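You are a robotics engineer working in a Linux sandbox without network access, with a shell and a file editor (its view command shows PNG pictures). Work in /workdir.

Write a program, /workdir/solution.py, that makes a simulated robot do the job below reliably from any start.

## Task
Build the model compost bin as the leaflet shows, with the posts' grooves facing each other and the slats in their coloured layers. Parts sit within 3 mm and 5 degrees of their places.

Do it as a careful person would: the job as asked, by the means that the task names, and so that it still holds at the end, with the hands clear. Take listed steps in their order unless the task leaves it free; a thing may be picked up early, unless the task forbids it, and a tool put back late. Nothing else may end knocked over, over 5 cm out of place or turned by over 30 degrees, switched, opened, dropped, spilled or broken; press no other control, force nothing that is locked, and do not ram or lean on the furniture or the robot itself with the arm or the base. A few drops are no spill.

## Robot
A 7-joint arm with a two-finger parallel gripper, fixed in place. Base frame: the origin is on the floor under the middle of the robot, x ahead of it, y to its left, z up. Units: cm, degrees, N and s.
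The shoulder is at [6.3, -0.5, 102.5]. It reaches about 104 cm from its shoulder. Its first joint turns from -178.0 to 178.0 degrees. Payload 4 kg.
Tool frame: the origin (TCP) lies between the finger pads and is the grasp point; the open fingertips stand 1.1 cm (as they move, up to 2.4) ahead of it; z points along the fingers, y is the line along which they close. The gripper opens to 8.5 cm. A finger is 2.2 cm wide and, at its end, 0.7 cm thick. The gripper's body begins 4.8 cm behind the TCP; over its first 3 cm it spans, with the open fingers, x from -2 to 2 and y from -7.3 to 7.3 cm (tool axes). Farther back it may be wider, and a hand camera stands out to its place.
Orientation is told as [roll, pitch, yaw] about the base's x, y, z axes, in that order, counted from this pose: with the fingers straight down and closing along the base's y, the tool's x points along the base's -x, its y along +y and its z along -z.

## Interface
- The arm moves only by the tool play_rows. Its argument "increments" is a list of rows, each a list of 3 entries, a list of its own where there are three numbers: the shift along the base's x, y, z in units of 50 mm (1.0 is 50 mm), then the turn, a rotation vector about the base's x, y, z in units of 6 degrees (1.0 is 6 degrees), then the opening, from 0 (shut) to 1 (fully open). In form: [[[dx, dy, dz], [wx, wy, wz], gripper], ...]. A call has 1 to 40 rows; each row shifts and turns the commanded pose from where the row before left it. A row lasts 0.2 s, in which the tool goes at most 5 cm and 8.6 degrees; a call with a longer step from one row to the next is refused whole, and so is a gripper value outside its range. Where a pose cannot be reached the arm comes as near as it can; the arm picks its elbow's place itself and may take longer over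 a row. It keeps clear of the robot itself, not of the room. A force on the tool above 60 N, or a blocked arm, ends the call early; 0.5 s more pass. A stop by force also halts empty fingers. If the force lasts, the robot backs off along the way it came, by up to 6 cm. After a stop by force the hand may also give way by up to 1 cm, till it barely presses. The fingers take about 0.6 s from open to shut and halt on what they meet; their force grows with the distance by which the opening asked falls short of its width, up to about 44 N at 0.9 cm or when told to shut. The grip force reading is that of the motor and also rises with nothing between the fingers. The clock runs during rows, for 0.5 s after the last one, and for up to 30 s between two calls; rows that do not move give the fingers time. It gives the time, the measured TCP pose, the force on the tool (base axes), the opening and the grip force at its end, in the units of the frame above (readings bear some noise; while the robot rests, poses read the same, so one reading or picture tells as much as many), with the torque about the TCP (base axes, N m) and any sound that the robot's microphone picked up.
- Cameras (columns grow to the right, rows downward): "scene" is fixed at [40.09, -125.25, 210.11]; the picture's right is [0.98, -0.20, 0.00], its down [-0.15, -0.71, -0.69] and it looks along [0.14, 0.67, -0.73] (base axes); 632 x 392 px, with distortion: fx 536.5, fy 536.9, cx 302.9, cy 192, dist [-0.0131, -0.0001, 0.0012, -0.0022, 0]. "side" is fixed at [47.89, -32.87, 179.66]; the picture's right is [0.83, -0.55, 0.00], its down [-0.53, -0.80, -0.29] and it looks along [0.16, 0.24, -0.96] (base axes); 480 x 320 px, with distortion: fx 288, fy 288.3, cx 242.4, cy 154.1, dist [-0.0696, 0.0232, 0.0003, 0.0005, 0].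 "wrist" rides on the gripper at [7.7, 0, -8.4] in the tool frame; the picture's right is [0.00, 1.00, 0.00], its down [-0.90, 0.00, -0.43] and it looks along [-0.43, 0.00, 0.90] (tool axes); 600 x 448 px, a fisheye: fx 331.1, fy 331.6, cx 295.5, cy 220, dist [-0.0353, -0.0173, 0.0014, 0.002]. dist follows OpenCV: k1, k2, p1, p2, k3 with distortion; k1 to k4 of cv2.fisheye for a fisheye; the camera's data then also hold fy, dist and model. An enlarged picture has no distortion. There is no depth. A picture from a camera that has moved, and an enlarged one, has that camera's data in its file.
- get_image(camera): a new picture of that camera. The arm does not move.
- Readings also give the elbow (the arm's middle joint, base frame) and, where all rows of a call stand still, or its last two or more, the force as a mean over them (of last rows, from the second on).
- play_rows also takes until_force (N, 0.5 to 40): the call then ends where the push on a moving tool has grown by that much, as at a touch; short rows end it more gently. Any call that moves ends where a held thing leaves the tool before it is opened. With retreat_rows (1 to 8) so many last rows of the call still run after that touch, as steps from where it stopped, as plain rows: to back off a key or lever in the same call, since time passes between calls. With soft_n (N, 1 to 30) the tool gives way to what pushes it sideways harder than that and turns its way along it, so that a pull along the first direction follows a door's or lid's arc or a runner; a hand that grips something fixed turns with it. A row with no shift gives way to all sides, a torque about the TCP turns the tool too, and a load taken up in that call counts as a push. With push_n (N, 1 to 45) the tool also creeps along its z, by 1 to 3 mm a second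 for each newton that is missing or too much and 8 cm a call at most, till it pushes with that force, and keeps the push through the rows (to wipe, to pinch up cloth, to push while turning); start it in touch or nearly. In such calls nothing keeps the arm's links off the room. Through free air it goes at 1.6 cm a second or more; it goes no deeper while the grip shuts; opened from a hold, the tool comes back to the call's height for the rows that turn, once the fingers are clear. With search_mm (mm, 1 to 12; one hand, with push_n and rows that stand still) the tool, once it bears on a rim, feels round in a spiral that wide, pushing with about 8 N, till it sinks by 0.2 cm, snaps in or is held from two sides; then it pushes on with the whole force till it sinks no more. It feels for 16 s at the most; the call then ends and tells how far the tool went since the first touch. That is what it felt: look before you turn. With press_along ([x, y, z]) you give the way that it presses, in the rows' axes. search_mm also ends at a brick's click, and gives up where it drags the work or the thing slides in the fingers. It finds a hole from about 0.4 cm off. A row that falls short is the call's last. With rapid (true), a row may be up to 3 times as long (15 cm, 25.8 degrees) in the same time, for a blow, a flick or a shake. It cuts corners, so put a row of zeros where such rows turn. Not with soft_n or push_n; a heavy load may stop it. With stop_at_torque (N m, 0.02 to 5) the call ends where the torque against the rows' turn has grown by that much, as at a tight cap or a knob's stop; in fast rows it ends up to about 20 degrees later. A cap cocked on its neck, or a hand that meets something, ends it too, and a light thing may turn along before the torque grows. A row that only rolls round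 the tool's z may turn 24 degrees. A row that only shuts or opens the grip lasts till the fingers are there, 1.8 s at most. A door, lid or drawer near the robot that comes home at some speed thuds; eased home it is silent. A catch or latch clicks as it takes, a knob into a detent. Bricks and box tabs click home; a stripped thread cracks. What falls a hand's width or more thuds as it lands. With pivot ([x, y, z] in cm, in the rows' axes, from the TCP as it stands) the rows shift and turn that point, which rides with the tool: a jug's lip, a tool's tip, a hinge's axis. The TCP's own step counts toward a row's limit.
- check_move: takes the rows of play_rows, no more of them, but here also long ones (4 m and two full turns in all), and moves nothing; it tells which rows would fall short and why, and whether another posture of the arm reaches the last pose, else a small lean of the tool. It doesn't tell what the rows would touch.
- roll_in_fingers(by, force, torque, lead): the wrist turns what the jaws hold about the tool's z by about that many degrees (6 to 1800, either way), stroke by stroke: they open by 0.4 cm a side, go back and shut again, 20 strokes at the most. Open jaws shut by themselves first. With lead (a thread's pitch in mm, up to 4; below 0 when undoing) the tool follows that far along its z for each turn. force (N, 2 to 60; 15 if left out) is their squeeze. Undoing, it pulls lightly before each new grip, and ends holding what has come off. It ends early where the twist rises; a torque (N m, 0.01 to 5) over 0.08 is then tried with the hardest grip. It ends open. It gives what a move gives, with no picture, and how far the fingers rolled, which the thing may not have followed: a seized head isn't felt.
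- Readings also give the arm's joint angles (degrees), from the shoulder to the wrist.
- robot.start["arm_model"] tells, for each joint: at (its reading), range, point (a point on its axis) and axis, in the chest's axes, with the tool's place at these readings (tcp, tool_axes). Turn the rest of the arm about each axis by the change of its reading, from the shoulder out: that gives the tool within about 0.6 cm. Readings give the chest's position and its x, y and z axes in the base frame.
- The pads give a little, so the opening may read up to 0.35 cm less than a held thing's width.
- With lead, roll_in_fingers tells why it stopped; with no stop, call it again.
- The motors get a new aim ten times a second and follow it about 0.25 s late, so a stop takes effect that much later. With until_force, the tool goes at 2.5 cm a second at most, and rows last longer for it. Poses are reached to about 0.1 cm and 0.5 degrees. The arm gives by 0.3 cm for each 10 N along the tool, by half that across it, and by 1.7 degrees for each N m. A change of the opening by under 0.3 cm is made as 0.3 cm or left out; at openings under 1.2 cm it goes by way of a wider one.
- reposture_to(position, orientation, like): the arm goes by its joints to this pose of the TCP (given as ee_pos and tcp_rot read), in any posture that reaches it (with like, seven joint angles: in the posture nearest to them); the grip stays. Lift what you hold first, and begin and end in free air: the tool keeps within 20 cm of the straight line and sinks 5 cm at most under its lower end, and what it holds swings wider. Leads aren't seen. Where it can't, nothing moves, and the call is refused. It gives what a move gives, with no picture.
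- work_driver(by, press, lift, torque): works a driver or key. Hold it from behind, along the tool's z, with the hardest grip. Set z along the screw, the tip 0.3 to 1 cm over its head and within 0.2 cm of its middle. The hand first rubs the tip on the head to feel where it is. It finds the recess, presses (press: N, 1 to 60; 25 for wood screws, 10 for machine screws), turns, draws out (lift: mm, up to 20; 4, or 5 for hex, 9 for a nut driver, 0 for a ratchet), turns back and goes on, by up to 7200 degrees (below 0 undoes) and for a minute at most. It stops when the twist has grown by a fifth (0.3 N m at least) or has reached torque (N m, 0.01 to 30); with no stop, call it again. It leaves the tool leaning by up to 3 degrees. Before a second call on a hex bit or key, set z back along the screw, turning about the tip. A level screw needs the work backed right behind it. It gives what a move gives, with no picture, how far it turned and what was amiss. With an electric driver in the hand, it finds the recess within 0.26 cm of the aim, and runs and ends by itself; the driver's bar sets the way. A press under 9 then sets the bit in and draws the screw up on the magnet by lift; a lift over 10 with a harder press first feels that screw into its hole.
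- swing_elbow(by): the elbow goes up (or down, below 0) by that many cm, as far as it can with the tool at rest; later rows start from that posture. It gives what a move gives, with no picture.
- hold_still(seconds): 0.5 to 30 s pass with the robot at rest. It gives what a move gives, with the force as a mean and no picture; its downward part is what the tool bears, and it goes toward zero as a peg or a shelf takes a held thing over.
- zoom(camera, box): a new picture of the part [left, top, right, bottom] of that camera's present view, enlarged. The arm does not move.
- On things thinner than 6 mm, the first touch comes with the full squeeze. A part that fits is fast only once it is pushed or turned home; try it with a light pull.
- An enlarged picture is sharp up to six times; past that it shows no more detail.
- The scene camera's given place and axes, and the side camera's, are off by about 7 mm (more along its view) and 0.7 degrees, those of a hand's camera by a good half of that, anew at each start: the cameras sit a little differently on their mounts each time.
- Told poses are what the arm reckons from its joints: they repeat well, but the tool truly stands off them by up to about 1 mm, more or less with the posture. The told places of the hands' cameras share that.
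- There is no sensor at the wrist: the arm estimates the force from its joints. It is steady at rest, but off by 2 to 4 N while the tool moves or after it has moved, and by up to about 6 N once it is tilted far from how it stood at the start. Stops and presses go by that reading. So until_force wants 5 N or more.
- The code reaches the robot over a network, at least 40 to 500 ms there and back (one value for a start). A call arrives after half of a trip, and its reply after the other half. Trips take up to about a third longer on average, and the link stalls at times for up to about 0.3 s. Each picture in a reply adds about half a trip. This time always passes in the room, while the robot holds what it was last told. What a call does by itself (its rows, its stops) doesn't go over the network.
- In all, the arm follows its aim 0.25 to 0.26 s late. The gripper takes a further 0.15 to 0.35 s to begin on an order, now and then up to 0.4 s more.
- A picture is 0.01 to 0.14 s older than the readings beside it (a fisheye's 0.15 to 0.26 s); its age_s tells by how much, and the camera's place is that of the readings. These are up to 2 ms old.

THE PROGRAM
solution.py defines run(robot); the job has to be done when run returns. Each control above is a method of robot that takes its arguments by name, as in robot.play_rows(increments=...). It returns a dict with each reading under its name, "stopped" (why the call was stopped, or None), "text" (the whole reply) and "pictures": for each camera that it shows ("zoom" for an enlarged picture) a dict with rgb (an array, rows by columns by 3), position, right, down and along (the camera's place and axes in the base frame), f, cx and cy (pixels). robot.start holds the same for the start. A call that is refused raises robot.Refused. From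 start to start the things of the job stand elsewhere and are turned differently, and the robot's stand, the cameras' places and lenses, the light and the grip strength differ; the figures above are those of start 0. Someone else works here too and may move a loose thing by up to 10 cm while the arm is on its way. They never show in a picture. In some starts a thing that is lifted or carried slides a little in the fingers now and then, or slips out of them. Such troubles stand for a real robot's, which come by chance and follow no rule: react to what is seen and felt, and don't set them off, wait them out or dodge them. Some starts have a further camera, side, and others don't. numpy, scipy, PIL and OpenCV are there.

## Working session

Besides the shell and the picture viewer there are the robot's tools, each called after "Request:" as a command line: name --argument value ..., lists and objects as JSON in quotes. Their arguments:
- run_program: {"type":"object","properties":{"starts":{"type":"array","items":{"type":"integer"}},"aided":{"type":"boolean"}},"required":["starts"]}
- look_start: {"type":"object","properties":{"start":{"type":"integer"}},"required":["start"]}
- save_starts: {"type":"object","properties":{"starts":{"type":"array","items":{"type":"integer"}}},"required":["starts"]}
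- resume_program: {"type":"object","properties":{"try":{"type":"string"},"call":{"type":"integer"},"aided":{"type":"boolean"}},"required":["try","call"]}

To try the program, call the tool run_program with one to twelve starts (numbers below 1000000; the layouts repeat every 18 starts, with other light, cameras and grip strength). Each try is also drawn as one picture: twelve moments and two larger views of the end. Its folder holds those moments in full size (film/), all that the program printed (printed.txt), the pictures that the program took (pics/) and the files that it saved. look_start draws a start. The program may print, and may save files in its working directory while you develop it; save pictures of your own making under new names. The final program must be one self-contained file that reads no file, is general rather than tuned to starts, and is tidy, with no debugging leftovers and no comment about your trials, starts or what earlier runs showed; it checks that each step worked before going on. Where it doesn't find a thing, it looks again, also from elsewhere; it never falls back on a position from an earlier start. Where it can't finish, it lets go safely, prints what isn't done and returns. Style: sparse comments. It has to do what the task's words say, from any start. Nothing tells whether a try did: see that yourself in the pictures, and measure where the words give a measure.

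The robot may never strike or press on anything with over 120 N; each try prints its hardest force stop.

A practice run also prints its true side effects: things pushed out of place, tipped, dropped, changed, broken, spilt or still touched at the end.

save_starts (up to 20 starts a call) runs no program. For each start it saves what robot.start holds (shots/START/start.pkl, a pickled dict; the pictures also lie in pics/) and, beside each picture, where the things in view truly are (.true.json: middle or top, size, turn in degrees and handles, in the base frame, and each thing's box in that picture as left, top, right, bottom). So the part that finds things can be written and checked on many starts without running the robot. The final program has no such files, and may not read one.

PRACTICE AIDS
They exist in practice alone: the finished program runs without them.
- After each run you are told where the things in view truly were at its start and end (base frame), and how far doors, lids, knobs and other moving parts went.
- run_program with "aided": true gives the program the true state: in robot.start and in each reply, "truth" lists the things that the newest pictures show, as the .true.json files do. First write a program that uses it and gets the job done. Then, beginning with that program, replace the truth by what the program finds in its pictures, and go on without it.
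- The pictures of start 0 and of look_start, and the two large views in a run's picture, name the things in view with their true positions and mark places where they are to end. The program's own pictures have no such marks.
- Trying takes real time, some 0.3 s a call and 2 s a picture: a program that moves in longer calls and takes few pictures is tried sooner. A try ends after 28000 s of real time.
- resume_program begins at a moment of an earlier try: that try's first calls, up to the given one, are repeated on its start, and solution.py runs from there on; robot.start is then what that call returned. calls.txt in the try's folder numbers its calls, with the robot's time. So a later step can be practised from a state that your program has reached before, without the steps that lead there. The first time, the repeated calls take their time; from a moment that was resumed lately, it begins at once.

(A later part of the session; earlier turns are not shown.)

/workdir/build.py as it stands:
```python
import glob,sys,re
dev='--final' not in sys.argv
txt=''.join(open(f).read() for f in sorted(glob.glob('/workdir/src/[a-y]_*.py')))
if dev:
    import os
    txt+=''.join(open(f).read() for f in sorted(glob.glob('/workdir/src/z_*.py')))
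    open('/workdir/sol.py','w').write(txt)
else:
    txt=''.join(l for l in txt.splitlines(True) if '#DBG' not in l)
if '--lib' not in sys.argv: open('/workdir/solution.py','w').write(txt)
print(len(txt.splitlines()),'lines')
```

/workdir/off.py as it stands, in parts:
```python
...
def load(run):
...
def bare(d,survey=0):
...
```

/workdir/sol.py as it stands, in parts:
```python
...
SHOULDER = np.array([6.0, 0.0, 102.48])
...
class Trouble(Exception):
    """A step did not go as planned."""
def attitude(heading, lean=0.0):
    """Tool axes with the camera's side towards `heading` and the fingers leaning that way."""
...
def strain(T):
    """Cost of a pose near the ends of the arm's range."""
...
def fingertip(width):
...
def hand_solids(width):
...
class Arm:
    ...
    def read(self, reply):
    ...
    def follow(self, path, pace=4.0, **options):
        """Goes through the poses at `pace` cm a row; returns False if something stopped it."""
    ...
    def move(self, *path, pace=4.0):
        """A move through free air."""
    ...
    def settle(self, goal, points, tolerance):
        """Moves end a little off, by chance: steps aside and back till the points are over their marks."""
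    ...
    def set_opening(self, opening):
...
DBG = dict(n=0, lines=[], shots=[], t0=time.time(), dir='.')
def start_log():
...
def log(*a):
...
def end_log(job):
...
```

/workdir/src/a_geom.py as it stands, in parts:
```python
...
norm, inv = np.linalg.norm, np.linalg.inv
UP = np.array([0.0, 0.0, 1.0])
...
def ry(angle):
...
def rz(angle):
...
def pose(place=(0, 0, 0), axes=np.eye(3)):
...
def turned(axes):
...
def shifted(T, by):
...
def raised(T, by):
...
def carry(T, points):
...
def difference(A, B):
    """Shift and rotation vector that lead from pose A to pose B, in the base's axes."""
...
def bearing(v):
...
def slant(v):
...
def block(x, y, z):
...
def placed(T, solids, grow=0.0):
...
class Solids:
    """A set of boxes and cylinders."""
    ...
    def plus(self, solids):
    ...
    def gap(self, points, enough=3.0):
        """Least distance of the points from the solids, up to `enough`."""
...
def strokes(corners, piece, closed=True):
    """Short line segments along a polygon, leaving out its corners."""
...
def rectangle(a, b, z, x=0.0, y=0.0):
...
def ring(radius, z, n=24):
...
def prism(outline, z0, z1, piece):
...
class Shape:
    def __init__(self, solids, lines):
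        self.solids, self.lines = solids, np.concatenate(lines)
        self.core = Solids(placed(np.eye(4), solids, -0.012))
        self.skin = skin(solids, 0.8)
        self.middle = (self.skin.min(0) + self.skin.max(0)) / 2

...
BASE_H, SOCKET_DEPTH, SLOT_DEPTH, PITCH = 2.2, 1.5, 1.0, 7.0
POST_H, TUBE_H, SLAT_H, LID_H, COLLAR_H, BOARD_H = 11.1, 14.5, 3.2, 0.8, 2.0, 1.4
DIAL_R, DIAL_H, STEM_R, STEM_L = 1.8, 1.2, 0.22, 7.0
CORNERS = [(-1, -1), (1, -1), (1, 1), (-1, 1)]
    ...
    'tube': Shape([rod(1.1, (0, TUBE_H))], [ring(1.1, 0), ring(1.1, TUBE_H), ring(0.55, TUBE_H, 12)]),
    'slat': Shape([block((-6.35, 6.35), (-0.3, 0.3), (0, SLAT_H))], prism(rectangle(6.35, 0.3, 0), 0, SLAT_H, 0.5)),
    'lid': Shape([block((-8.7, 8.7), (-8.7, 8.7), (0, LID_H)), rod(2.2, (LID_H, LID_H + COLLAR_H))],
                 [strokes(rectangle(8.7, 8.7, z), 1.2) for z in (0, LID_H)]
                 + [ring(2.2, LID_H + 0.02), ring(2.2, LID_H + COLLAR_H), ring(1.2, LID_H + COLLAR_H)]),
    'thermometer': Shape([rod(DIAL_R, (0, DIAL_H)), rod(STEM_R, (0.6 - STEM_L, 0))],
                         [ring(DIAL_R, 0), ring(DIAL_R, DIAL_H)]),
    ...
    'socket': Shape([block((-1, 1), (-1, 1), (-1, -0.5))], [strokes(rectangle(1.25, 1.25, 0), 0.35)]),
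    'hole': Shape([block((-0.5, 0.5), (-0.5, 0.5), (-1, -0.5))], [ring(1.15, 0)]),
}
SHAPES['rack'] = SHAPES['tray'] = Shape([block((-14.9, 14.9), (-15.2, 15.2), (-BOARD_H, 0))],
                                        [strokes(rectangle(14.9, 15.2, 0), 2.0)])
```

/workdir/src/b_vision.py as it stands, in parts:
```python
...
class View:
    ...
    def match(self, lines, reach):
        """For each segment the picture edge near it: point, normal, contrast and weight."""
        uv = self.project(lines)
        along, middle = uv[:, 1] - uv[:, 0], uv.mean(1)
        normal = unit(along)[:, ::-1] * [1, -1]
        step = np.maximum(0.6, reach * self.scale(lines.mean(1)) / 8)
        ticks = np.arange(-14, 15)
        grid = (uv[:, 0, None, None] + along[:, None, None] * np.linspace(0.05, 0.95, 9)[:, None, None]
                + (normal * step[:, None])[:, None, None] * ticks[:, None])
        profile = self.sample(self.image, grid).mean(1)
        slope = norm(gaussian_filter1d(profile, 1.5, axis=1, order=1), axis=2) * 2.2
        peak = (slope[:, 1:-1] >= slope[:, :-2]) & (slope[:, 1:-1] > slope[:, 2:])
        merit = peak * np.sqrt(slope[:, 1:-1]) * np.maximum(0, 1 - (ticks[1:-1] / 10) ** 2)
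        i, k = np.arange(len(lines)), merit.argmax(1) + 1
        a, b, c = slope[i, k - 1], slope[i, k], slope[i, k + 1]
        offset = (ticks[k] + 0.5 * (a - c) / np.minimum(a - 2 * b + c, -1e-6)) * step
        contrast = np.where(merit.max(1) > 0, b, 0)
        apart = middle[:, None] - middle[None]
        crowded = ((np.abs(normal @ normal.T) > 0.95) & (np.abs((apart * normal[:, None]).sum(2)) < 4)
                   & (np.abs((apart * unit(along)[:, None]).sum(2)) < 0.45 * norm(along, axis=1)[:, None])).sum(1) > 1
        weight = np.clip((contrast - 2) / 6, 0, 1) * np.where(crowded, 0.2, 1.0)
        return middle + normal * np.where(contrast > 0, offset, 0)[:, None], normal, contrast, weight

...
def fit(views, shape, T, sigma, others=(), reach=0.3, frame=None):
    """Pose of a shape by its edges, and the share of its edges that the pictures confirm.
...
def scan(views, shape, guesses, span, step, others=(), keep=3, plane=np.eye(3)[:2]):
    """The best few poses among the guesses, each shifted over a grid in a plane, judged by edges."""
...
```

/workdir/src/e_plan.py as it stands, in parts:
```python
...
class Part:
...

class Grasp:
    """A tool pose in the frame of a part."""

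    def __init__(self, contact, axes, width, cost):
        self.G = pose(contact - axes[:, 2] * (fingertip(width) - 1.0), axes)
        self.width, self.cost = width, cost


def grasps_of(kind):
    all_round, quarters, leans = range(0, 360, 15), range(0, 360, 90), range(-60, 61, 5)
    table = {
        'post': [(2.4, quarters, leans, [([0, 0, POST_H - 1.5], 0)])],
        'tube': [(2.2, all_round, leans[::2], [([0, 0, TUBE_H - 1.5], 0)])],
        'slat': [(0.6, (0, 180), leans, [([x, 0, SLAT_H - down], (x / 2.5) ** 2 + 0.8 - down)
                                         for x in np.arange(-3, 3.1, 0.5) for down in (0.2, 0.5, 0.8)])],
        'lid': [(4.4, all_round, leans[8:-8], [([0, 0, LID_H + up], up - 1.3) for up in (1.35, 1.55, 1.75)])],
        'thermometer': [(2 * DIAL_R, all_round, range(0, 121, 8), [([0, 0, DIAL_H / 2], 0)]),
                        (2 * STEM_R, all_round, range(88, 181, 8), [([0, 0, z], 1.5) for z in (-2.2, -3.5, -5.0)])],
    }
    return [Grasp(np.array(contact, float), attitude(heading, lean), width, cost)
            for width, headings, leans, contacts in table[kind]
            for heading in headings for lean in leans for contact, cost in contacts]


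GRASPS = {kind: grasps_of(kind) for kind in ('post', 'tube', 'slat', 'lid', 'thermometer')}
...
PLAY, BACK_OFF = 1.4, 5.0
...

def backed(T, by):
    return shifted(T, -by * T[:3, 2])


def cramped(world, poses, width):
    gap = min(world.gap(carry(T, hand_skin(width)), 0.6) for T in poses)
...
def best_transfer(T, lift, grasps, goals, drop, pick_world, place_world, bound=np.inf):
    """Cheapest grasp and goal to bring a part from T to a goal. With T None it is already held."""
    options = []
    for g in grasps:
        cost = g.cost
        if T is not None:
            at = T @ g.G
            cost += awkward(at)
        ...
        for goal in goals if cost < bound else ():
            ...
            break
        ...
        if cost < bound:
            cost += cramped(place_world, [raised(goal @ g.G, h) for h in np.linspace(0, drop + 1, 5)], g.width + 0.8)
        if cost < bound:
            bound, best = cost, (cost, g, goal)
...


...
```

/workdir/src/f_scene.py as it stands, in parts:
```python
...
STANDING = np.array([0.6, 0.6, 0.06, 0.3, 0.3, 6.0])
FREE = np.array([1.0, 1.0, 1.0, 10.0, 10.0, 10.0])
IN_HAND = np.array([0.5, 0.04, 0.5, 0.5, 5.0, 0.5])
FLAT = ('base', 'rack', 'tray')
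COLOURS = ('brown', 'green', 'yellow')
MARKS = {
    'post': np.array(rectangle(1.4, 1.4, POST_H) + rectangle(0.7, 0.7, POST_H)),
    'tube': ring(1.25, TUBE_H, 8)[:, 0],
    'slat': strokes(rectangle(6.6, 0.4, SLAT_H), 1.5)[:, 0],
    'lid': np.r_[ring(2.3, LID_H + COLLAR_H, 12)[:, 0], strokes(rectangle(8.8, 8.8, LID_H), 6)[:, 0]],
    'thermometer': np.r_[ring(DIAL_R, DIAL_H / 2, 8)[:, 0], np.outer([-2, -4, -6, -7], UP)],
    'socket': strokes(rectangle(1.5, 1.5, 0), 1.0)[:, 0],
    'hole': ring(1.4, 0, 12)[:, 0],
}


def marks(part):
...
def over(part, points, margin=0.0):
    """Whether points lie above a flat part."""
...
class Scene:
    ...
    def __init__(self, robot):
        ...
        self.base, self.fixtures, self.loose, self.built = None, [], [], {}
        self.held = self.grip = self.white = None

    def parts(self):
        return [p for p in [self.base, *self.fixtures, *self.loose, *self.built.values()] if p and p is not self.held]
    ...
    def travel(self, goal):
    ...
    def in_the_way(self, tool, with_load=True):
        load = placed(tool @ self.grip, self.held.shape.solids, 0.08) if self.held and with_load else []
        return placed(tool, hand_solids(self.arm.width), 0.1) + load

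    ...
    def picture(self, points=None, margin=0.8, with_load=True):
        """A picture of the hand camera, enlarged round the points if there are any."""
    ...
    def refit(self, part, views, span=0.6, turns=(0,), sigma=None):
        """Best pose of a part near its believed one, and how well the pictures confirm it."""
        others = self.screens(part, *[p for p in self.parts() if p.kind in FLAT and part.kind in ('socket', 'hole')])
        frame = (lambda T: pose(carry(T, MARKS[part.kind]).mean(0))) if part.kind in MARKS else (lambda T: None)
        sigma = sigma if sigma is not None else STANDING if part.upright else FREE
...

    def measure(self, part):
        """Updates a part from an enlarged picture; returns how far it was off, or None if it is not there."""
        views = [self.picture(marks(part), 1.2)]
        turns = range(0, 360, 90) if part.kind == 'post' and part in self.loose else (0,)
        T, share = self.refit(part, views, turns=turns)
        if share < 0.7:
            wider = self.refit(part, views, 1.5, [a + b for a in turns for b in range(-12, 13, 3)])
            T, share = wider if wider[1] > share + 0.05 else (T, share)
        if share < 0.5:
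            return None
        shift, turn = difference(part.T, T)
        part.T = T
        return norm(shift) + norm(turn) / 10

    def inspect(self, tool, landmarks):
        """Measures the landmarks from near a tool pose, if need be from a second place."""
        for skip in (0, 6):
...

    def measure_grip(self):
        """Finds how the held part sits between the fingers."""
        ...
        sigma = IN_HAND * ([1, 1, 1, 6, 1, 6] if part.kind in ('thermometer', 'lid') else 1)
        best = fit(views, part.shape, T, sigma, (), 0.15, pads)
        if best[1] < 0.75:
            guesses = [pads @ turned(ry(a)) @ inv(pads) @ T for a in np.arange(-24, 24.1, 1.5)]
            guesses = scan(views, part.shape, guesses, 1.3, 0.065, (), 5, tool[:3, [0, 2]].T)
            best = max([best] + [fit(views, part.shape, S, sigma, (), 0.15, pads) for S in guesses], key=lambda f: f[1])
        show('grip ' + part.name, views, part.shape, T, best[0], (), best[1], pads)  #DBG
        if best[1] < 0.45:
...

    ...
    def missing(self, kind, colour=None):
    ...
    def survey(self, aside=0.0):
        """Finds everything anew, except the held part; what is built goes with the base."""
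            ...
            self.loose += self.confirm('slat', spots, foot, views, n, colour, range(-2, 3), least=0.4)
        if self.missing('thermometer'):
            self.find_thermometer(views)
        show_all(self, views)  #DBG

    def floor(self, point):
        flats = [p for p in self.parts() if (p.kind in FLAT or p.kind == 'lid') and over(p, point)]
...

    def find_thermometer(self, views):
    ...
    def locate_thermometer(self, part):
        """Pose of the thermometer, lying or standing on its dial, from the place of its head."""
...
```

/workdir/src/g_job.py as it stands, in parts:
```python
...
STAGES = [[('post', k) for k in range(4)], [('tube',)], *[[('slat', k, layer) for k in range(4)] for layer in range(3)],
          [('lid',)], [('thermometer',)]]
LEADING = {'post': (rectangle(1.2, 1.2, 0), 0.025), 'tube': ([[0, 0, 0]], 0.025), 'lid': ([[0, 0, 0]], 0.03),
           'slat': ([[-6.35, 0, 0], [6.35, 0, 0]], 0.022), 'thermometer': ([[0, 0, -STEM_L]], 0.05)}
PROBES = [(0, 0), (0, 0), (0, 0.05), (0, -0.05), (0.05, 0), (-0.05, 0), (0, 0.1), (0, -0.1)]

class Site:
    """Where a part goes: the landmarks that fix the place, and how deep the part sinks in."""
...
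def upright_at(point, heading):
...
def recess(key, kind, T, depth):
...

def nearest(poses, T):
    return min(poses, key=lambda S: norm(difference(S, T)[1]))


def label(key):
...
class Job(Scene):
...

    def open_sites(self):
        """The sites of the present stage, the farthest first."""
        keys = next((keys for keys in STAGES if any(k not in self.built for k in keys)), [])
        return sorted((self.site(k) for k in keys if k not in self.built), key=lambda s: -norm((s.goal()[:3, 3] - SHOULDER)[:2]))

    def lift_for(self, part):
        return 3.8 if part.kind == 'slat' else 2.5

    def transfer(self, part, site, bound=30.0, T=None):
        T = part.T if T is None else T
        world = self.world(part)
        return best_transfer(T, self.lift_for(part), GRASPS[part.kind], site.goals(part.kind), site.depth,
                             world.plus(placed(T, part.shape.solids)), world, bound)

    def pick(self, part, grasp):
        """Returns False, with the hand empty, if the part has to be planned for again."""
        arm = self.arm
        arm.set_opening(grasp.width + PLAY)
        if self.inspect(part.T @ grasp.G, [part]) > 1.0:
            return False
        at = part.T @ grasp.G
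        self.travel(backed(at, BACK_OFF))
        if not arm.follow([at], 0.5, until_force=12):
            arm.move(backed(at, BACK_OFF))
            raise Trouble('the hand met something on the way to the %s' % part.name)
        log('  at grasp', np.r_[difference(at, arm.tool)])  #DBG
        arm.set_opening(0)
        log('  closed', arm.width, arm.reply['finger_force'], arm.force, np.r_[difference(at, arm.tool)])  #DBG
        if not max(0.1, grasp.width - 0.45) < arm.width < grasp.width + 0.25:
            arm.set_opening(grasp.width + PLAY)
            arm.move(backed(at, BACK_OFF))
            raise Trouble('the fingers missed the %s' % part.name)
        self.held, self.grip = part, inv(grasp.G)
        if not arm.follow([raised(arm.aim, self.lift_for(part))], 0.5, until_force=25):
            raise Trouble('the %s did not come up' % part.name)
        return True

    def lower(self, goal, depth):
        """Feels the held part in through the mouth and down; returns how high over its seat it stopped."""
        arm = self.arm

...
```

View /workdir/view/a.png

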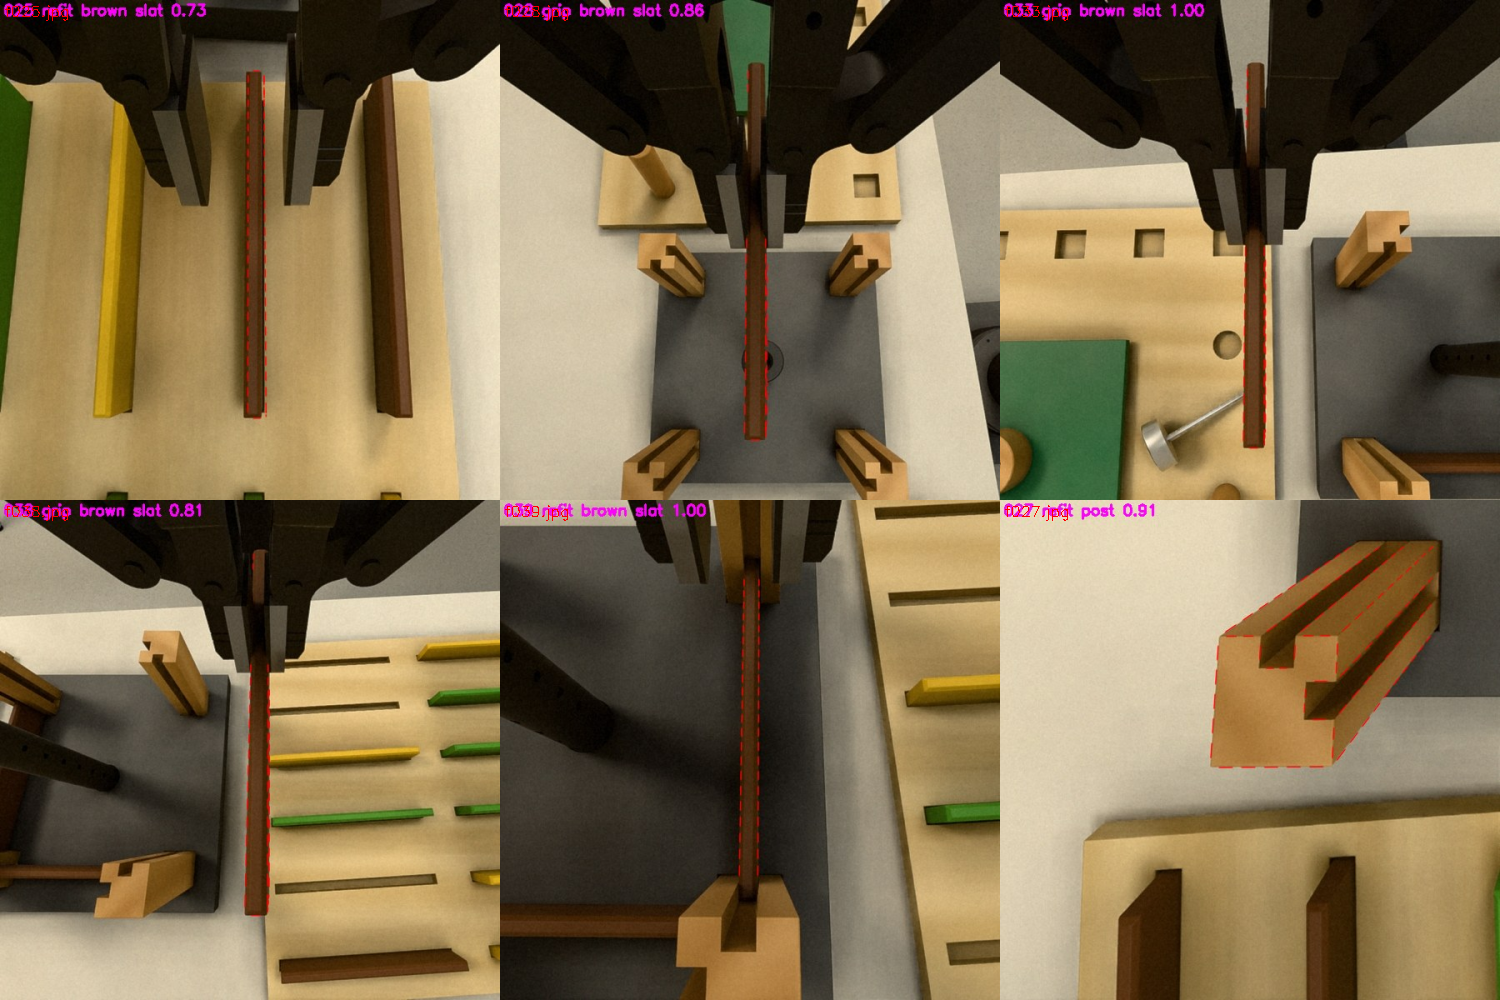

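```bash
cd /workdir && cat > t2.py <<'EOF'
from off import *
d=load('013_start0')
a=d['view'](45).rgb[::-1,::-1,::-1]; b=d['view'](51).rgb[::-1,::-1,::-1]; c=d['view'](46).rgb[::-1,::-1,::-1]; e=d['view'](43).rgb[::-1,::-1,::-1]
def crop(im,x,y,s): 
    k=im[y:y+s,x:x+s].astype(float); k=255*(k/255)**0.7
    return cv2.resize(k.astype(np.uint8),(450,450),interpolation=cv2.INTER_CUBIC)
cv2.imwrite('view/a.png',np.hstack([crop(a,110,440,130),crop(a,340,415,130),crop(b,265,480,80),crop(b,265,55,80)]))
EOF
python t2.py
```

```text
(no output)
```

View /workdir/view/a.png

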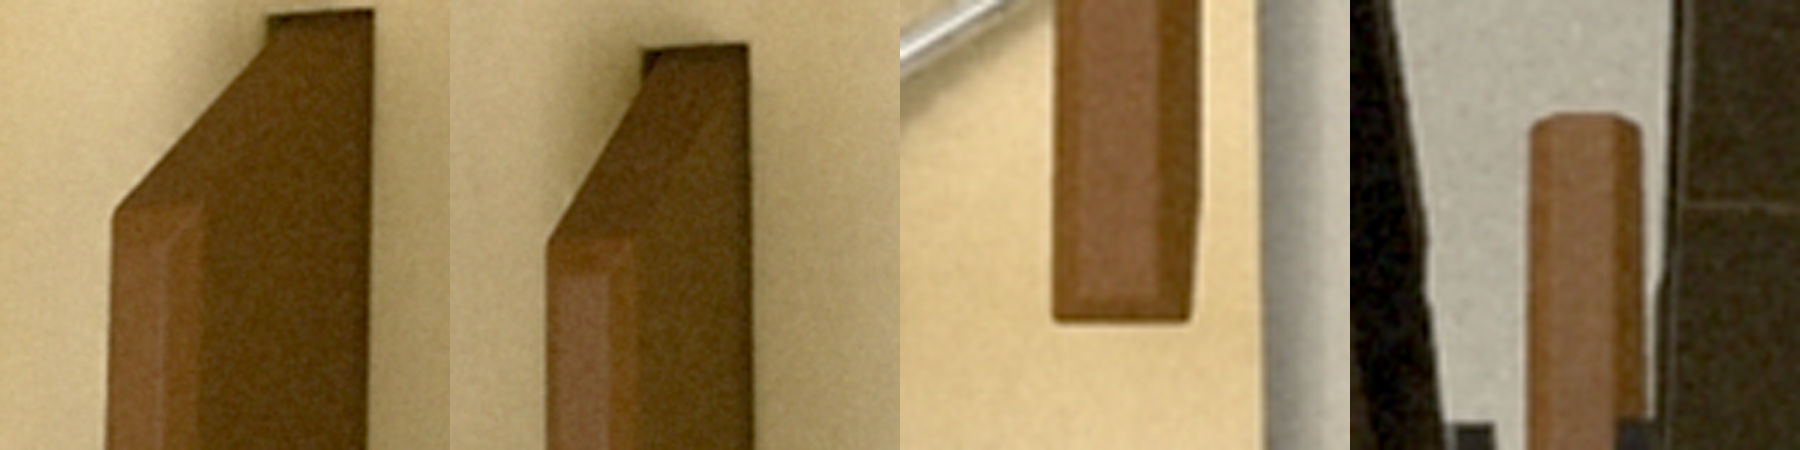

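```bash
cd /workdir && python - <<'EOF'
p='src/a_geom.py'; s=open(p).read()
s=s.replace('''    def __init__(self, solids, lines):
        self.solids, self.lines = solids, np.concatenate(lines)
        self.core = Solids(placed(np.eye(4), solids, -0.012))
''','''    def __init__(self, solids, lines, core=None):
        self.solids, self.lines = solids, np.concatenate(lines)
        self.core = Solids(placed(np.eye(4), core or solids, -0.012))
''')
s=s.replace("DIAL_R, DIAL_H, STEM_R, STEM_L = 1.8, 1.2, 0.22, 7.0","DIAL_R, DIAL_H, STEM_R, STEM_L, BEVEL = 1.8, 1.2, 0.22, 7.0, 0.15")
s=s.replace('''    'slat': Shape([block((-6.35, 6.35), (-0.3, 0.3), (0, SLAT_H))], prism(rectangle(6.35, 0.3, 0), 0, SLAT_H, 0.5)),
''','''    'slat': Shape([block((-6.35, 6.35), (-0.3, 0.3), (0, SLAT_H))],
                  prism(rectangle(6.35, 0.3, 0), BEVEL, SLAT_H - BEVEL, 0.5)
                  + [strokes([[x, -0.2, SLAT_H - BEVEL], [x, 0.2, SLAT_H - BEVEL]], 0.15, False) for x in (-6.35, 6.35)],
                  [block((-6.35, 6.35), (-0.3, 0.3), (BEVEL, SLAT_H - BEVEL))]),
''')
s=s.replace('''[ring(1.15, 0)]),
}''','''[ring(1.15, 0)]),
    'slot': Shape([block((-6, 6), (-0.2, 0.2), (-1, -0.5))], [strokes(rectangle(6.4, 0.35, 0), 0.4)]),
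}''')
open(p,'w').write(s)

p='src/b_vision.py'; s=open(p).read()
s=s.replace("< 0.45 * norm(along, axis=1)[:, None])).sum(1) > 1","< 0.45 * norm(along, axis=1)[:, None])\n                   & (norm(lines.mean(1)[:, None] - lines.mean(1), axis=2) > 0.25)).any(1)")
open(p,'w').write(s)

p='src/e_plan.py'; s=open(p).read()
s=s.replace("""range(0, 121, 8), [([0, 0, DIAL_H / 2], 0)]),""","""range(-48, 121, 6), [([0, 0, z], 2 * z - 1.2) for z in (0.6, 1.0, 1.3)]),""")
s=s.replace("""            cost += cramped(place_world, [raised(goal @ g.G, h) for h in np.linspace(0, drop + 1, 5)], g.width + 0.8)
""","""            cost += max(cramped(place_world, [raised(goal @ g.G, h) for h in np.linspace(0, drop + 1, 5)], g.width + 0.8),
                        cramped(place_world, [goal @ g.G], g.width) / 2)
""")
open(p,'w').write(s)

p='src/f_scene.py'; s=open(p).read()
s=s.replace("""    'hole': ring(1.4, 0, 12)[:, 0],
""","""    'hole': ring(1.4, 0, 12)[:, 0],
    'slot': strokes(rectangle(6.6, 0.5, 0), 1.5)[:, 0],
""")
s=s.replace("('socket', 'hole')","('socket', 'hole', 'slot')")
s=s.replace("frame = (lambda T: pose(carry(T, MARKS[part.kind]).mean(0))) if","frame = (lambda T: T @ pose(MARKS[part.kind].mean(0))) if")
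s=s.replace("""        return placed(tool, hand_solids(self.arm.width), 0.1) + load""","""        return placed(tool, hand_solids(self.arm.width), 0.1 if with_load else 0.0) + load""")
s=s.replace("""        self.held = self.grip = self.white = None
""","""        self.held = self.grip = self.white = None
        self.homes = []
""")
s=s.replace("""        if self.missing('thermometer'):
            self.find_thermometer(views)
""","""        self.note_homes()
        if self.missing('thermometer'):
            self.find_thermometer(views)
""")
s=s.replace("""    def floor(self, point):""","""    def note_homes(self):
        \"\"\"Remembers the recesses in the boards by the parts that stand in them.\"\"\"
        for part, board in itertools.product(self.loose, self.fixtures):
            if (part.kind in RECESSES and part is not self.held and part.upright and board.kind in FLAT
                    and over(board, part.middle) and part.T[2, 3] < board.T[2, 3] - SLOT_DEPTH / 2
                    and all(norm(p.T[:2, 3] - part.T[:2, 3]) > 2 for p in self.recesses())):
                self.homes.append((RECESSES[part.kind], board.kind, inv(board.T) @ raised(part.T, SLOT_DEPTH)))

    def recesses(self):
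        return [Part(kind, board.T @ T) for kind, on, T in self.homes for board in self.fixtures if board.kind == on]

    def floor(self, point):""")
s=s.replace("""COLOURS = ('brown', 'green', 'yellow')
""","""COLOURS = ('brown', 'green', 'yellow')
RECESSES = {'post': 'socket', 'tube': 'hole', 'slat': 'slot'}
""")
s=s.replace("part.kind in ('socket', 'hole', 'slot')","part.kind in RECESSES.values()")
old=s[s.index("    def measure(self, part):"):s.index("    def inspect(self")]
new='''    def measure(self, part):
        """Updates a part from an enlarged picture; returns how far it was off, or None if it is not there."""
        views = [self.picture(marks(part), 1.2)]
        turns = range(0, 360, 90) if part.kind == 'post' and part in self.loose else (0,)
        sigma = None if part not in self.built.values() else IN_GROOVES if part.kind == 'slat' else FITTED
        T, share = self.refit(part, views, 0.6, turns, sigma)
        if share < 0.7:
            wider = self.refit(part, views, 1.5, [a + b for a in turns for b in range(-12, 13, 3)], sigma)
            T, share = wider if wider[1] > share + 0.05 else (T, share)
        if share < 0.5:
            return None
        shift, turn = difference(part.T, T)
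        part.T = T
        return norm(shift) + norm(turn) / 10

'''
s=s.replace(old,new)
s=s.replace("""FREE = np""","""FITTED = np.array([0.6, 0.6, 0.15, 0.6, 0.6, 6.0])
IN_GROOVES = np.array([0.02, 0.3, 0.3, 0.3, 2.0, 1.0])
FREE = np""")
s=s.replace("""        best = fit(views, part.shape, T, sigma, (), 0.15, pads)
        if best[1] < 0.75:
            guesses = [pads @ turned(ry(a)) @ inv(pads) @ T for a in np.arange(-24, 24.1, 1.5)]
            guesses = scan(views, part.shape, guesses, 1.3, 0.065, (), 5, tool[:3, [0, 2]].T)
            best = max([best] + [fit(views, part.shape, S, sigma, (), 0.15, pads) for S in guesses], key=lambda f: f[1])
""","""        best = fit(views, part.shape, T, sigma * [0.3, 1, 0.15, 1, 0.1, 1], (), 0.15, pads)
        if best[1] < 0.97:
            guesses = [pads @ turned(ry(a)) @ inv(pads) @ T for a in np.arange(-24, 24.1, 1.5)]
            guesses = [T] + scan(views, part.shape, guesses, 1.3, 0.065, (), 5, tool[:3, [0, 2]].T)
            slid = max((fit(views, part.shape, S, sigma, (), 0.15, pads) for S in guesses), key=lambda f: f[1])
            log('     tight %.2f loose %.2f' % (best[1], slid[1]), np.r_[difference(inv(pads) @ best[0], inv(pads) @ slid[0])])  #DBG
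            best = slid if slid[1] > best[1] + 0.04 else best
""")
open(p,'w').write(s)

p='src/g_job.py'; s=open(p).read()
s=s.replace("[[-6.35, 0, 0], [6.35, 0, 0]], 0.022)","[[-6.35, 0, 0], [6.35, 0, 0]], 0.035)")
old=s[s.index("    def open_sites(self):"):]
new='''    def open_sites(self):
        keys = next((keys for keys in STAGES if any(k not in self.built for k in keys)), [])
        return [self.site(k) for k in keys if k not in self.built]

    def free_spots(self, part, radius):
        """Places on the tray with room round them, the roomiest first."""
        things = [p for p in self.parts() if p is not part and p.kind not in ('rack', 'tray')] + self.recesses()
        solids = Solids([s for p in things for s in p.solids(0.5)])
        spots = [carry(tray.T, [x, y, 0]) for tray in self.fixtures if tray.kind == 'tray'
                 for x, y in itertools.product(np.linspace(radius - 14.5, 14.5 - radius, 7), repeat=2)]
        room = [solids.gap(p + np.outer([0, 2, 5], UP), 12.0) for p in spots]
        order = np.argsort([strain(pose(p + 5 * UP, attitude(0))) - r / 4 for p, r in zip(spots, room)])
        return [spots[k] for k in order if room[k] > radius - 1]

    def rests(self, part):
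        """Sites where a part can be put down, to be taken anew."""
        if part.kind in RECESSES:
            empty = [r for r in self.recesses() if r.kind == RECESSES[part.kind]
                     and all(norm((p.middle - r.T[:3, 3])[:2]) > 3 for p in self.parts() if p.kind not in FLAT)]
            empty.sort(key=lambda r: abs(norm((r.T[:3, 3] - SHOULDER)[:2]) - 52))
            return [recess(None, r.kind, r.T, SLOT_DEPTH) for r in empty[:3]]
        if part.kind == 'lid':
            return [Site(None, [], lambda p=p: upright_at(p, bearing(self.base.T[:3, 0])), 0) for p in self.free_spots(part, 8.7)[:3]]
        poses = [lying(p, heading, tilt) for p in self.free_spots(part, 5.5)[:1]
                 for tilt in ((REST_TILT, -10) if part.T[2, 2] < -0.5 else (REST_TILT,)) for heading in range(0, 360, 30)]
        return [Site(None, [], lambda T=T: T, 0) for T in poses]

    def transfer(self, part, site, bound=30.0, T=None):
        """Cost, grasp and goal for bringing a part to a site from where it is, or from T."""
        world, goals = self.world(part), site.goals(part.kind)
        if T is None and part is self.held:
            return best_transfer(None, 0, [self.grasp], goals, site.depth, None, world, bound)
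        T = part.T if T is None else T
        return best_transfer(T, LIFT[part.kind], GRASPS[part.kind], goals, site.depth,
                             world.plus(placed(T, part.shape.solids)), world, bound)

    def cheapest(self, part, sites, bound, T=None):
        best = None
        for site in sites:
            plan = self.transfer(part, site, best[0] if best else bound, T)
            best = plan + (site,) if plan else best
        return best

    def by_way_of_rest(self, part, sites):
        """The first leg of a plan that puts the part down once on its way."""
        best, bound = None, 40.0
        for rest in self.rests(part):
            first = self.cheapest(part, [rest], bound)
            if first:
                T = rest.goal()
                T = lying(carry(T, -2.5 * UP) * [1, 1, 0] + self.floor(T[:3, 3]) * UP, bearing(T[:3, 2])) if part.kind == 'thermometer' else T
                second = self.cheapest(part, sites, bound - first[0], T)
                if second:
                    best, bound = first, first[0] + second[0]
        return best

    def plan(self):
        """The part to move next, with its grasp, goal and site; the hardest to reach goes first."""
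        sites = self.open_sites()
        parts = [self.held] if self.held else sorted(
            (p for p in self.loose if p.name == label(sites[0].key)), key=lambda p: -norm((p.middle - SHOULDER)[:2]))
        if not parts:
            raise Trouble('no %s is in view' % label(sites[0].key))
        for way in (lambda p: self.cheapest(p, sites, 9.0), lambda p: self.by_way_of_rest(p, sites), lambda p: self.cheapest(p, sites, 30.0)):
            for part in parts:
                plan = way(part)
                if plan:
                    log('==', plan[3].key, part.name, part.T[:3, 3], 'cost %.1f' % plan[0], 'leans %.0f %.0f' % (180 - slant((part.T @ plan[1].G)[:3, 2]), 180 - slant((plan[2] @ plan[1].G)[:3, 2])), plan[1].G[:3, 3], 't', self.arm.reply['time_s'], 'real %.0f' % (time.time() - DBG['t0']))  #DBG
                    return (part,) + plan[1:]
        raise Trouble('the hand cannot take the %s' % parts[0].name)

    def pick(self, part, grasp):
        """Returns False, with the hand empty, if the part has to be planned for again."""
        arm = self.arm
        arm.set_opening(grasp.width + PLAY)
        if self.inspect(part.T @ grasp.G, [part]) > 1.0:
            return False
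        at = part.T @ grasp.G
        self.travel(backed(at, BACK_OFF))
        if not arm.follow([at], 0.5, until_force=12):
            arm.move(backed(at, BACK_OFF))
            raise Trouble('the hand met something on the way to the %s' % part.name)
        arm.set_opening(0)
        log('  closed', arm.width, arm.reply['finger_force'], arm.force, np.r_[difference(at, arm.tool)])  #DBG
        if not max(0.1, grasp.width - 0.45) < arm.width < grasp.width + 0.25:
            arm.set_opening(grasp.width + PLAY)
            arm.move(backed(at, BACK_OFF))
            raise Trouble('the fingers missed the %s' % part.name)
        self.held, self.grip = part, inv(grasp.G) @ pose(part.T[:3, :3].T @ (at[:3, [0, 2]] @ at[:3, [0, 2]].T) @ (at - arm.tool)[:3, 3])
        if not arm.follow([raised(arm.aim, LIFT[part.kind])], 0.5, until_force=25):
            raise Trouble('the %s did not come up' % part.name)
        return True

    @property
    def grasp(self):
        return Grasp(inv(self.grip), self.arm.width, 0.0)

    def lower(self, goal, depth):
        """Feels the held part in through the mouth and down; returns how high over its seat it stopped."""
        arm = self.arm
        sag = arm.tool[2, 3] - arm.aim[2, 3]

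        def height(tool):
            return (tool @ self.grip)[2, 3] - goal[2, 3]

        for level in [*np.arange(depth - 0.45, 0.5, -1.6), -0.25]:
            free = arm.follow([raised(arm.aim, level - height(arm.aim) - sag)], 0.3, until_force=14)
            log('    h %.2f' % level, np.r_[difference(arm.aim, arm.tool)], arm.force, arm.reply['wrist_torque'])  #DBG
            if not free or height(arm.tool) - level > 0.22:
                break
        return height(arm.tool)

    def insert(self, site, goal):
        arm, part = self.arm, self.held
        points, tolerance = LEADING[part.kind]
        for dx, dy in PROBES:
            if site.landmarks:
                self.inspect(raised(goal, site.depth) @ inv(self.grip), site.landmarks)
            else:
                self.travel(raised(goal, 4) @ inv(self.grip))
            self.measure_grip()
            goal = nearest(site.goals(part.kind), goal)
            above = raised(goal @ pose([dx, dy, 0]), site.depth + 0.7) @ inv(self.grip)
            self.travel(above)
            if site.landmarks:
                arm.settle(above, carry(self.grip, points), tolerance)
            short = self.lower(goal, site.depth)
            log('  lowered to %.2f' % short, (dx, dy))  #DBG
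            if short < 0.35:
                return goal
            arm.follow([raised(arm.aim, above[2, 3] + 1.0 - arm.aim[2, 3])], 0.6)
        raise Trouble('the %s does not go in' % part.name)

    def release(self, T, rise):
        arm = self.arm
        arm.follow([raised(arm.aim, max(0.0, arm.tool[2, 3] - arm.aim[2, 3] - 0.05))])
        arm.set_opening(arm.width + 1.0)
        self.held.T, self.held = T, None
        arm.move(raised(arm.aim, rise), pace=1.5)

    def step(self):
        """Moves one part to its place, or to a rest on the way there."""
        part, grasp, goal, site = self.plan()
        if self.held or self.pick(part, grasp):
            goal = self.insert(site, goal)
            tool = self.arm.tool
            self.release(goal, site.depth + 1.5 if part.kind == 'slat' else 4)
            if site.key:
                self.loose.remove(part)
                self.built[site.key] = part
            if part.kind == 'thermometer' and not site.key:
                if not self.locate_thermometer(part):
                    raise Trouble('the thermometer is not where it was laid')
            else:
                self.inspect(tool, [part])
            log('  placed', np.r_[difference(goal, part.T)])  #DBG

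    def build(self):
        self.survey()
        while self.open_sites():
            self.step()


def run(robot):
    start_log()  #DBG
    job = Job(robot)
    try:
        job.build()
    except Trouble as trouble:
        print('Not done:', trouble)
    finally:  #DBG
        end_log(job)  #DBG
'''
s=s.replace(old,new)
s=s.replace("""PROBES =""","""LIFT = {'post': 2.5, 'tube': 2.5, 'slat': 3.8, 'lid': 2.5, 'thermometer': 2.5}
PROBES =""")
s=s.replace("""def nearest(""","""def lying(point, heading, tilt=REST_TILT):
    \"\"\"The thermometer on its rim, its middle over a point, with the head towards `heading`.\"\"\"
    t = np.radians(tilt)
    rise = DIAL_R * np.cos(t) - DIAL_H * min(0.0, np.sin(t))
    return pose(point + rz(heading) @ [2.5 * np.cos(t), 0, rise], rz(heading) @ ry(90 - tilt))


def nearest(""")
open(p,'w').write(s)

p='src/a_geom.py'; s=open(p).read()
s=s.replace("DIAL_R, DIAL_H, STEM_R, STEM_L, BEVEL = 1.8, 1.2, 0.22, 7.0, 0.15","DIAL_R, DIAL_H, STEM_R, STEM_L, REST_TILT, BEVEL = 1.8, 1.2, 0.22, 7.0, 14.0, 0.15")
open(p,'w').write(s)

p='src/e_plan.py'; s=open(p).read()
old=s[s.index("class Grasp:"):s.index("def grasps_of")]
new='''class Grasp:
    """A tool pose in the frame of a part."""

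    def __init__(self, G, width, cost):
        self.G, self.width, self.cost = G, width, cost


'''
s=s.replace(old,new)
s=s.replace("Grasp(np.array(contact, float), attitude(heading, lean), width, cost)","Grasp(backed(pose(contact, attitude(heading, lean)), fingertip(width) - 1.0), width, cost)")
b='''def backed(T, by):
    return shifted(T, -by * T[:3, 2])


'''
s=s.replace(b,'').replace("def grasps_of",b+"def grasps_of")
open(p,'w').write(s)
EOF
python build.py && cat > t3.py <<'EOF'
from off import *
import time
def finish(j,upto):
    for keys in STAGES[:upto]:
        for k in keys:
            p=[p for p in j.loose if p.name==label(k)][0]
            j.loose.remove(p); p.T=j.site(k).goal(); j.built[k]=p
if __name__=='__main__':
  for run in ('013_start0','012_start7'):
    d=load(run); j=bare(d); j.homes=[]; j.note_homes()
    j.arm=types.SimpleNamespace(reply=dict(time_s=0),width=0)
    sol.log=print
    for _ in range(30):
        if not j.open_sites(): break
        t=time.time()
        try: part,g,goal,site=j.plan()
        except Trouble as e: print(e); break
        part.T=goal
        if site.key: j.loose.remove(part); j.built[site.key]=part
        elif part.kind=='thermometer':
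            T=site.goal(); part.T=lying(carry(T, -2.5 * UP) * [1, 1, 0] + j.floor(T[:3, 3]) * UP, bearing(T[:3, 2])); print(part.T[:3,2])
EOF
python t3.py
```

```text
1425 lines
== ('post', 1) post [ 52.05 -46.29  74.44] cost 0.0 leans 0 0 [ 0.    0.   10.99] t 0 real 0
== ('post', 0) post [ 52.44 -39.48  74.46] cost 0.0 leans 0 0 [ 0.    0.   10.99] t 0 real 0
== ('post', 2) post [ 52.75 -32.71  74.44] cost 0.0 leans 0 0 [ 0.    0.   10.99] t 0 real 0
== ('post', 3) post [ 53.1  -25.91  74.45] cost 0.0 leans 0 0 [ 0.    0.   10.99] t 0 real 0
== ('tube',) tube [ 61.88 -26.33  74.46] cost 0.0 leans 0 0 [ 0.   0.  14.4] t 0 real 1
== ('slat', 2, 0) brown slat [73.53 11.14 74.35] cost 1.4 leans 15 15 [-1.37  0.    4.37] t 0 real 13
== ('slat', 0, 0) brown slat [58.54 11.14 74.37] cost 1.3 leans 15 15 [-1.37  0.    4.07] t 0 real 21
== ('slat', 3, 0) brown slat [53.53 11.11 74.32] cost 1.5 leans 15 15 [ 1.37 -0.    4.37] t 0 real 26
== None brown slat [78.49 11.16 74.38] cost 3.7 leans 25 25 [0.4  0.   4.29] t 0 real 33
== ('slat', 1, 0) brown slat [58.54 11.14 74.37] cost 1.6 leans 15 15 [-1.37  0.    4.07] t 0 real 36
== ('slat', 2, 1) green slat [68.5  26.78 74.39] cost 1.2 leans 15 15 [-1.37  0.    4.37] t 0 real 42
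== ('slat', 0, 1) green slat [68.53 11.13 74.37] cost 1.2 leans 15 15 [ 1.37 -0.    4.37] t 0 real 48
== ('slat', 1, 1) green slat [63.52 26.76 74.41] cost 1.1 leans 10 10 [-2.25  0.    4.1 ] t 0 real 51
== ('slat', 3, 1) green slat [58.48 26.75 74.42] cost 1.1 leans 15 15 [-1.37  0.    4.07] t 0 real 53
== ('slat', 0, 2) yellow slat [78.49 26.81 74.34] cost 5.6 leans 40 40 [-1.41  0.    4.09] t 0 real 54
== ('slat', 1, 2) yellow slat [73.52 26.82 74.27] cost 0.9 leans 10 10 [-0.75  0.    4.4 ] t 0 real 54
== ('slat', 2, 2) yellow slat [63.55 11.11 74.32] cost 0.3 leans 0 0 [0.   0.   4.12] t 0 real 55
== ('slat', 3, 2) yellow slat [53.53 26.76 74.37] cost 0.3 leans 0 0 [0.   0.   4.12] t 0 real 56
== ('lid',) lid [ 69.24 -43.24  75.6 ] cost 0.6 leans 10 10 [0.1  0.18 3.51] t 0 real 56
== None thermometer [ 68.52 -30.87  77.04] cost 4.9 leans 15 2 [-1.22 -0.33  1.27] t 0 real 63
[-0.84 -0.49  0.24]
== ('thermometer',) thermometer [ 62.24 -39.19  77.05] cost 4.8 leans 64 12 [-0.27  0.    2.26] t 0 real 64
== ('post', 0) post [ 35.87 -46.06  74.48] cost 0.0 leans 0 0 [ 0.    0.   10.99] t 0 real 64
== ('post', 1) post [ 36.8  -39.33  74.47] cost 0.0 leans 0 0 [ 0.    0.   10.99] t 0 real 64
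== ('post', 2) post [ 37.73 -32.59  74.46] cost 0.0 leans 0 0 [ 0.    0.   10.99] t 0 real 64
== ('post', 3) post [ 38.68 -25.83  74.45] cost 0.0 leans 0 0 [ 0.    0.   10.99] t 0 real 64
== ('tube',) tube [ 47.42 -27.1   74.47] cost 0.0 leans 0 0 [ 0.   0.  14.4] t 0 real 65
== ('slat', 3, 0) brown slat [63.47 11.02 74.39] cost 1.1 leans 15 15 [ 1.37 -0.    4.07] t 0 real 75
== ('slat', 1, 0) brown slat [58.52 10.99 74.34] cost 1.3 leans 15 15 [ 1.37 -0.    4.07] t 0 real 83
== ('slat', 2, 0) brown slat [43.52 11.02 74.36] cost 1.8 leans 15 15 [ 1.37 -0.    4.07] t 0 real 88
== ('slat', 0, 0) brown slat [38.53 11.01 74.36] cost 1.8 leans 15 15 [ 1.37 -0.    4.07] t 0 real 89
== ('slat', 1, 1) green slat [53.52 26.65 74.38] cost 1.1 leans 15 15 [-1.37  0.    4.07] t 0 real 97
== ('slat', 3, 1) green slat [48.52 26.65 74.41] cost 1.0 leans 15 15 [ 1.37 -0.    4.07] t 0 real 102
== ('slat', 0, 1) green slat [53.52 10.99 74.39] cost 1.2 leans 10 10 [ 2.25 -0.    4.1 ] t 0 real 105
== ('slat', 2, 1) green slat [43.54 26.66 74.43] cost 1.3 leans 10 10 [ 2.25 -0.    4.1 ] t 0 real 107
== ('slat', 0, 2) yellow slat [63.49 26.66 74.34] cost 0.3 leans 0 0 [0.   0.   4.12] t 0 real 108
== ('slat', 1, 2) yellow slat [58.47 26.65 74.38] cost 0.3 leans 0 0 [0.   0.   3.82] t 0 real 109
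== ('slat', 2, 2) yellow slat [48.53 11.   74.33] cost 0.3 leans 0 0 [0.   0.   4.12] t 0 real 110
== ('slat', 3, 2) yellow slat [38.54 26.68 74.35] cost 0.3 leans 0 0 [0.   0.   4.12] t 0 real 110
== ('lid',) lid [ 54.13 -42.56  75.65] cost 0.1 leans 0 0 [0.   0.   3.33] t 0 real 111
== None thermometer [ 55.99 -21.12  75.38] cost 5.2 leans 20 60 [-0.24  0.42 -3.53] t 0 real 138
[0.84 0.49 0.24]
== ('thermometer',) thermometer [ 52.82 -47.15  77.19] cost 5.0 leans 16 60 [-1.11  0.    1.94] t 0 real 138
```

```bash
cd /workdir && python - <<'EOF'
p='src/g_job.py'; s=open(p).read()
s=s.replace("""            best = plan + (site,) if plan else best
        return best
""","""            best = plan + (site,) if plan else best
            if best and best[0] < 2.0:
                break
        return best
""")
open(p,'w').write(s)
EOF
python build.py
```

```text
1427 lines
```

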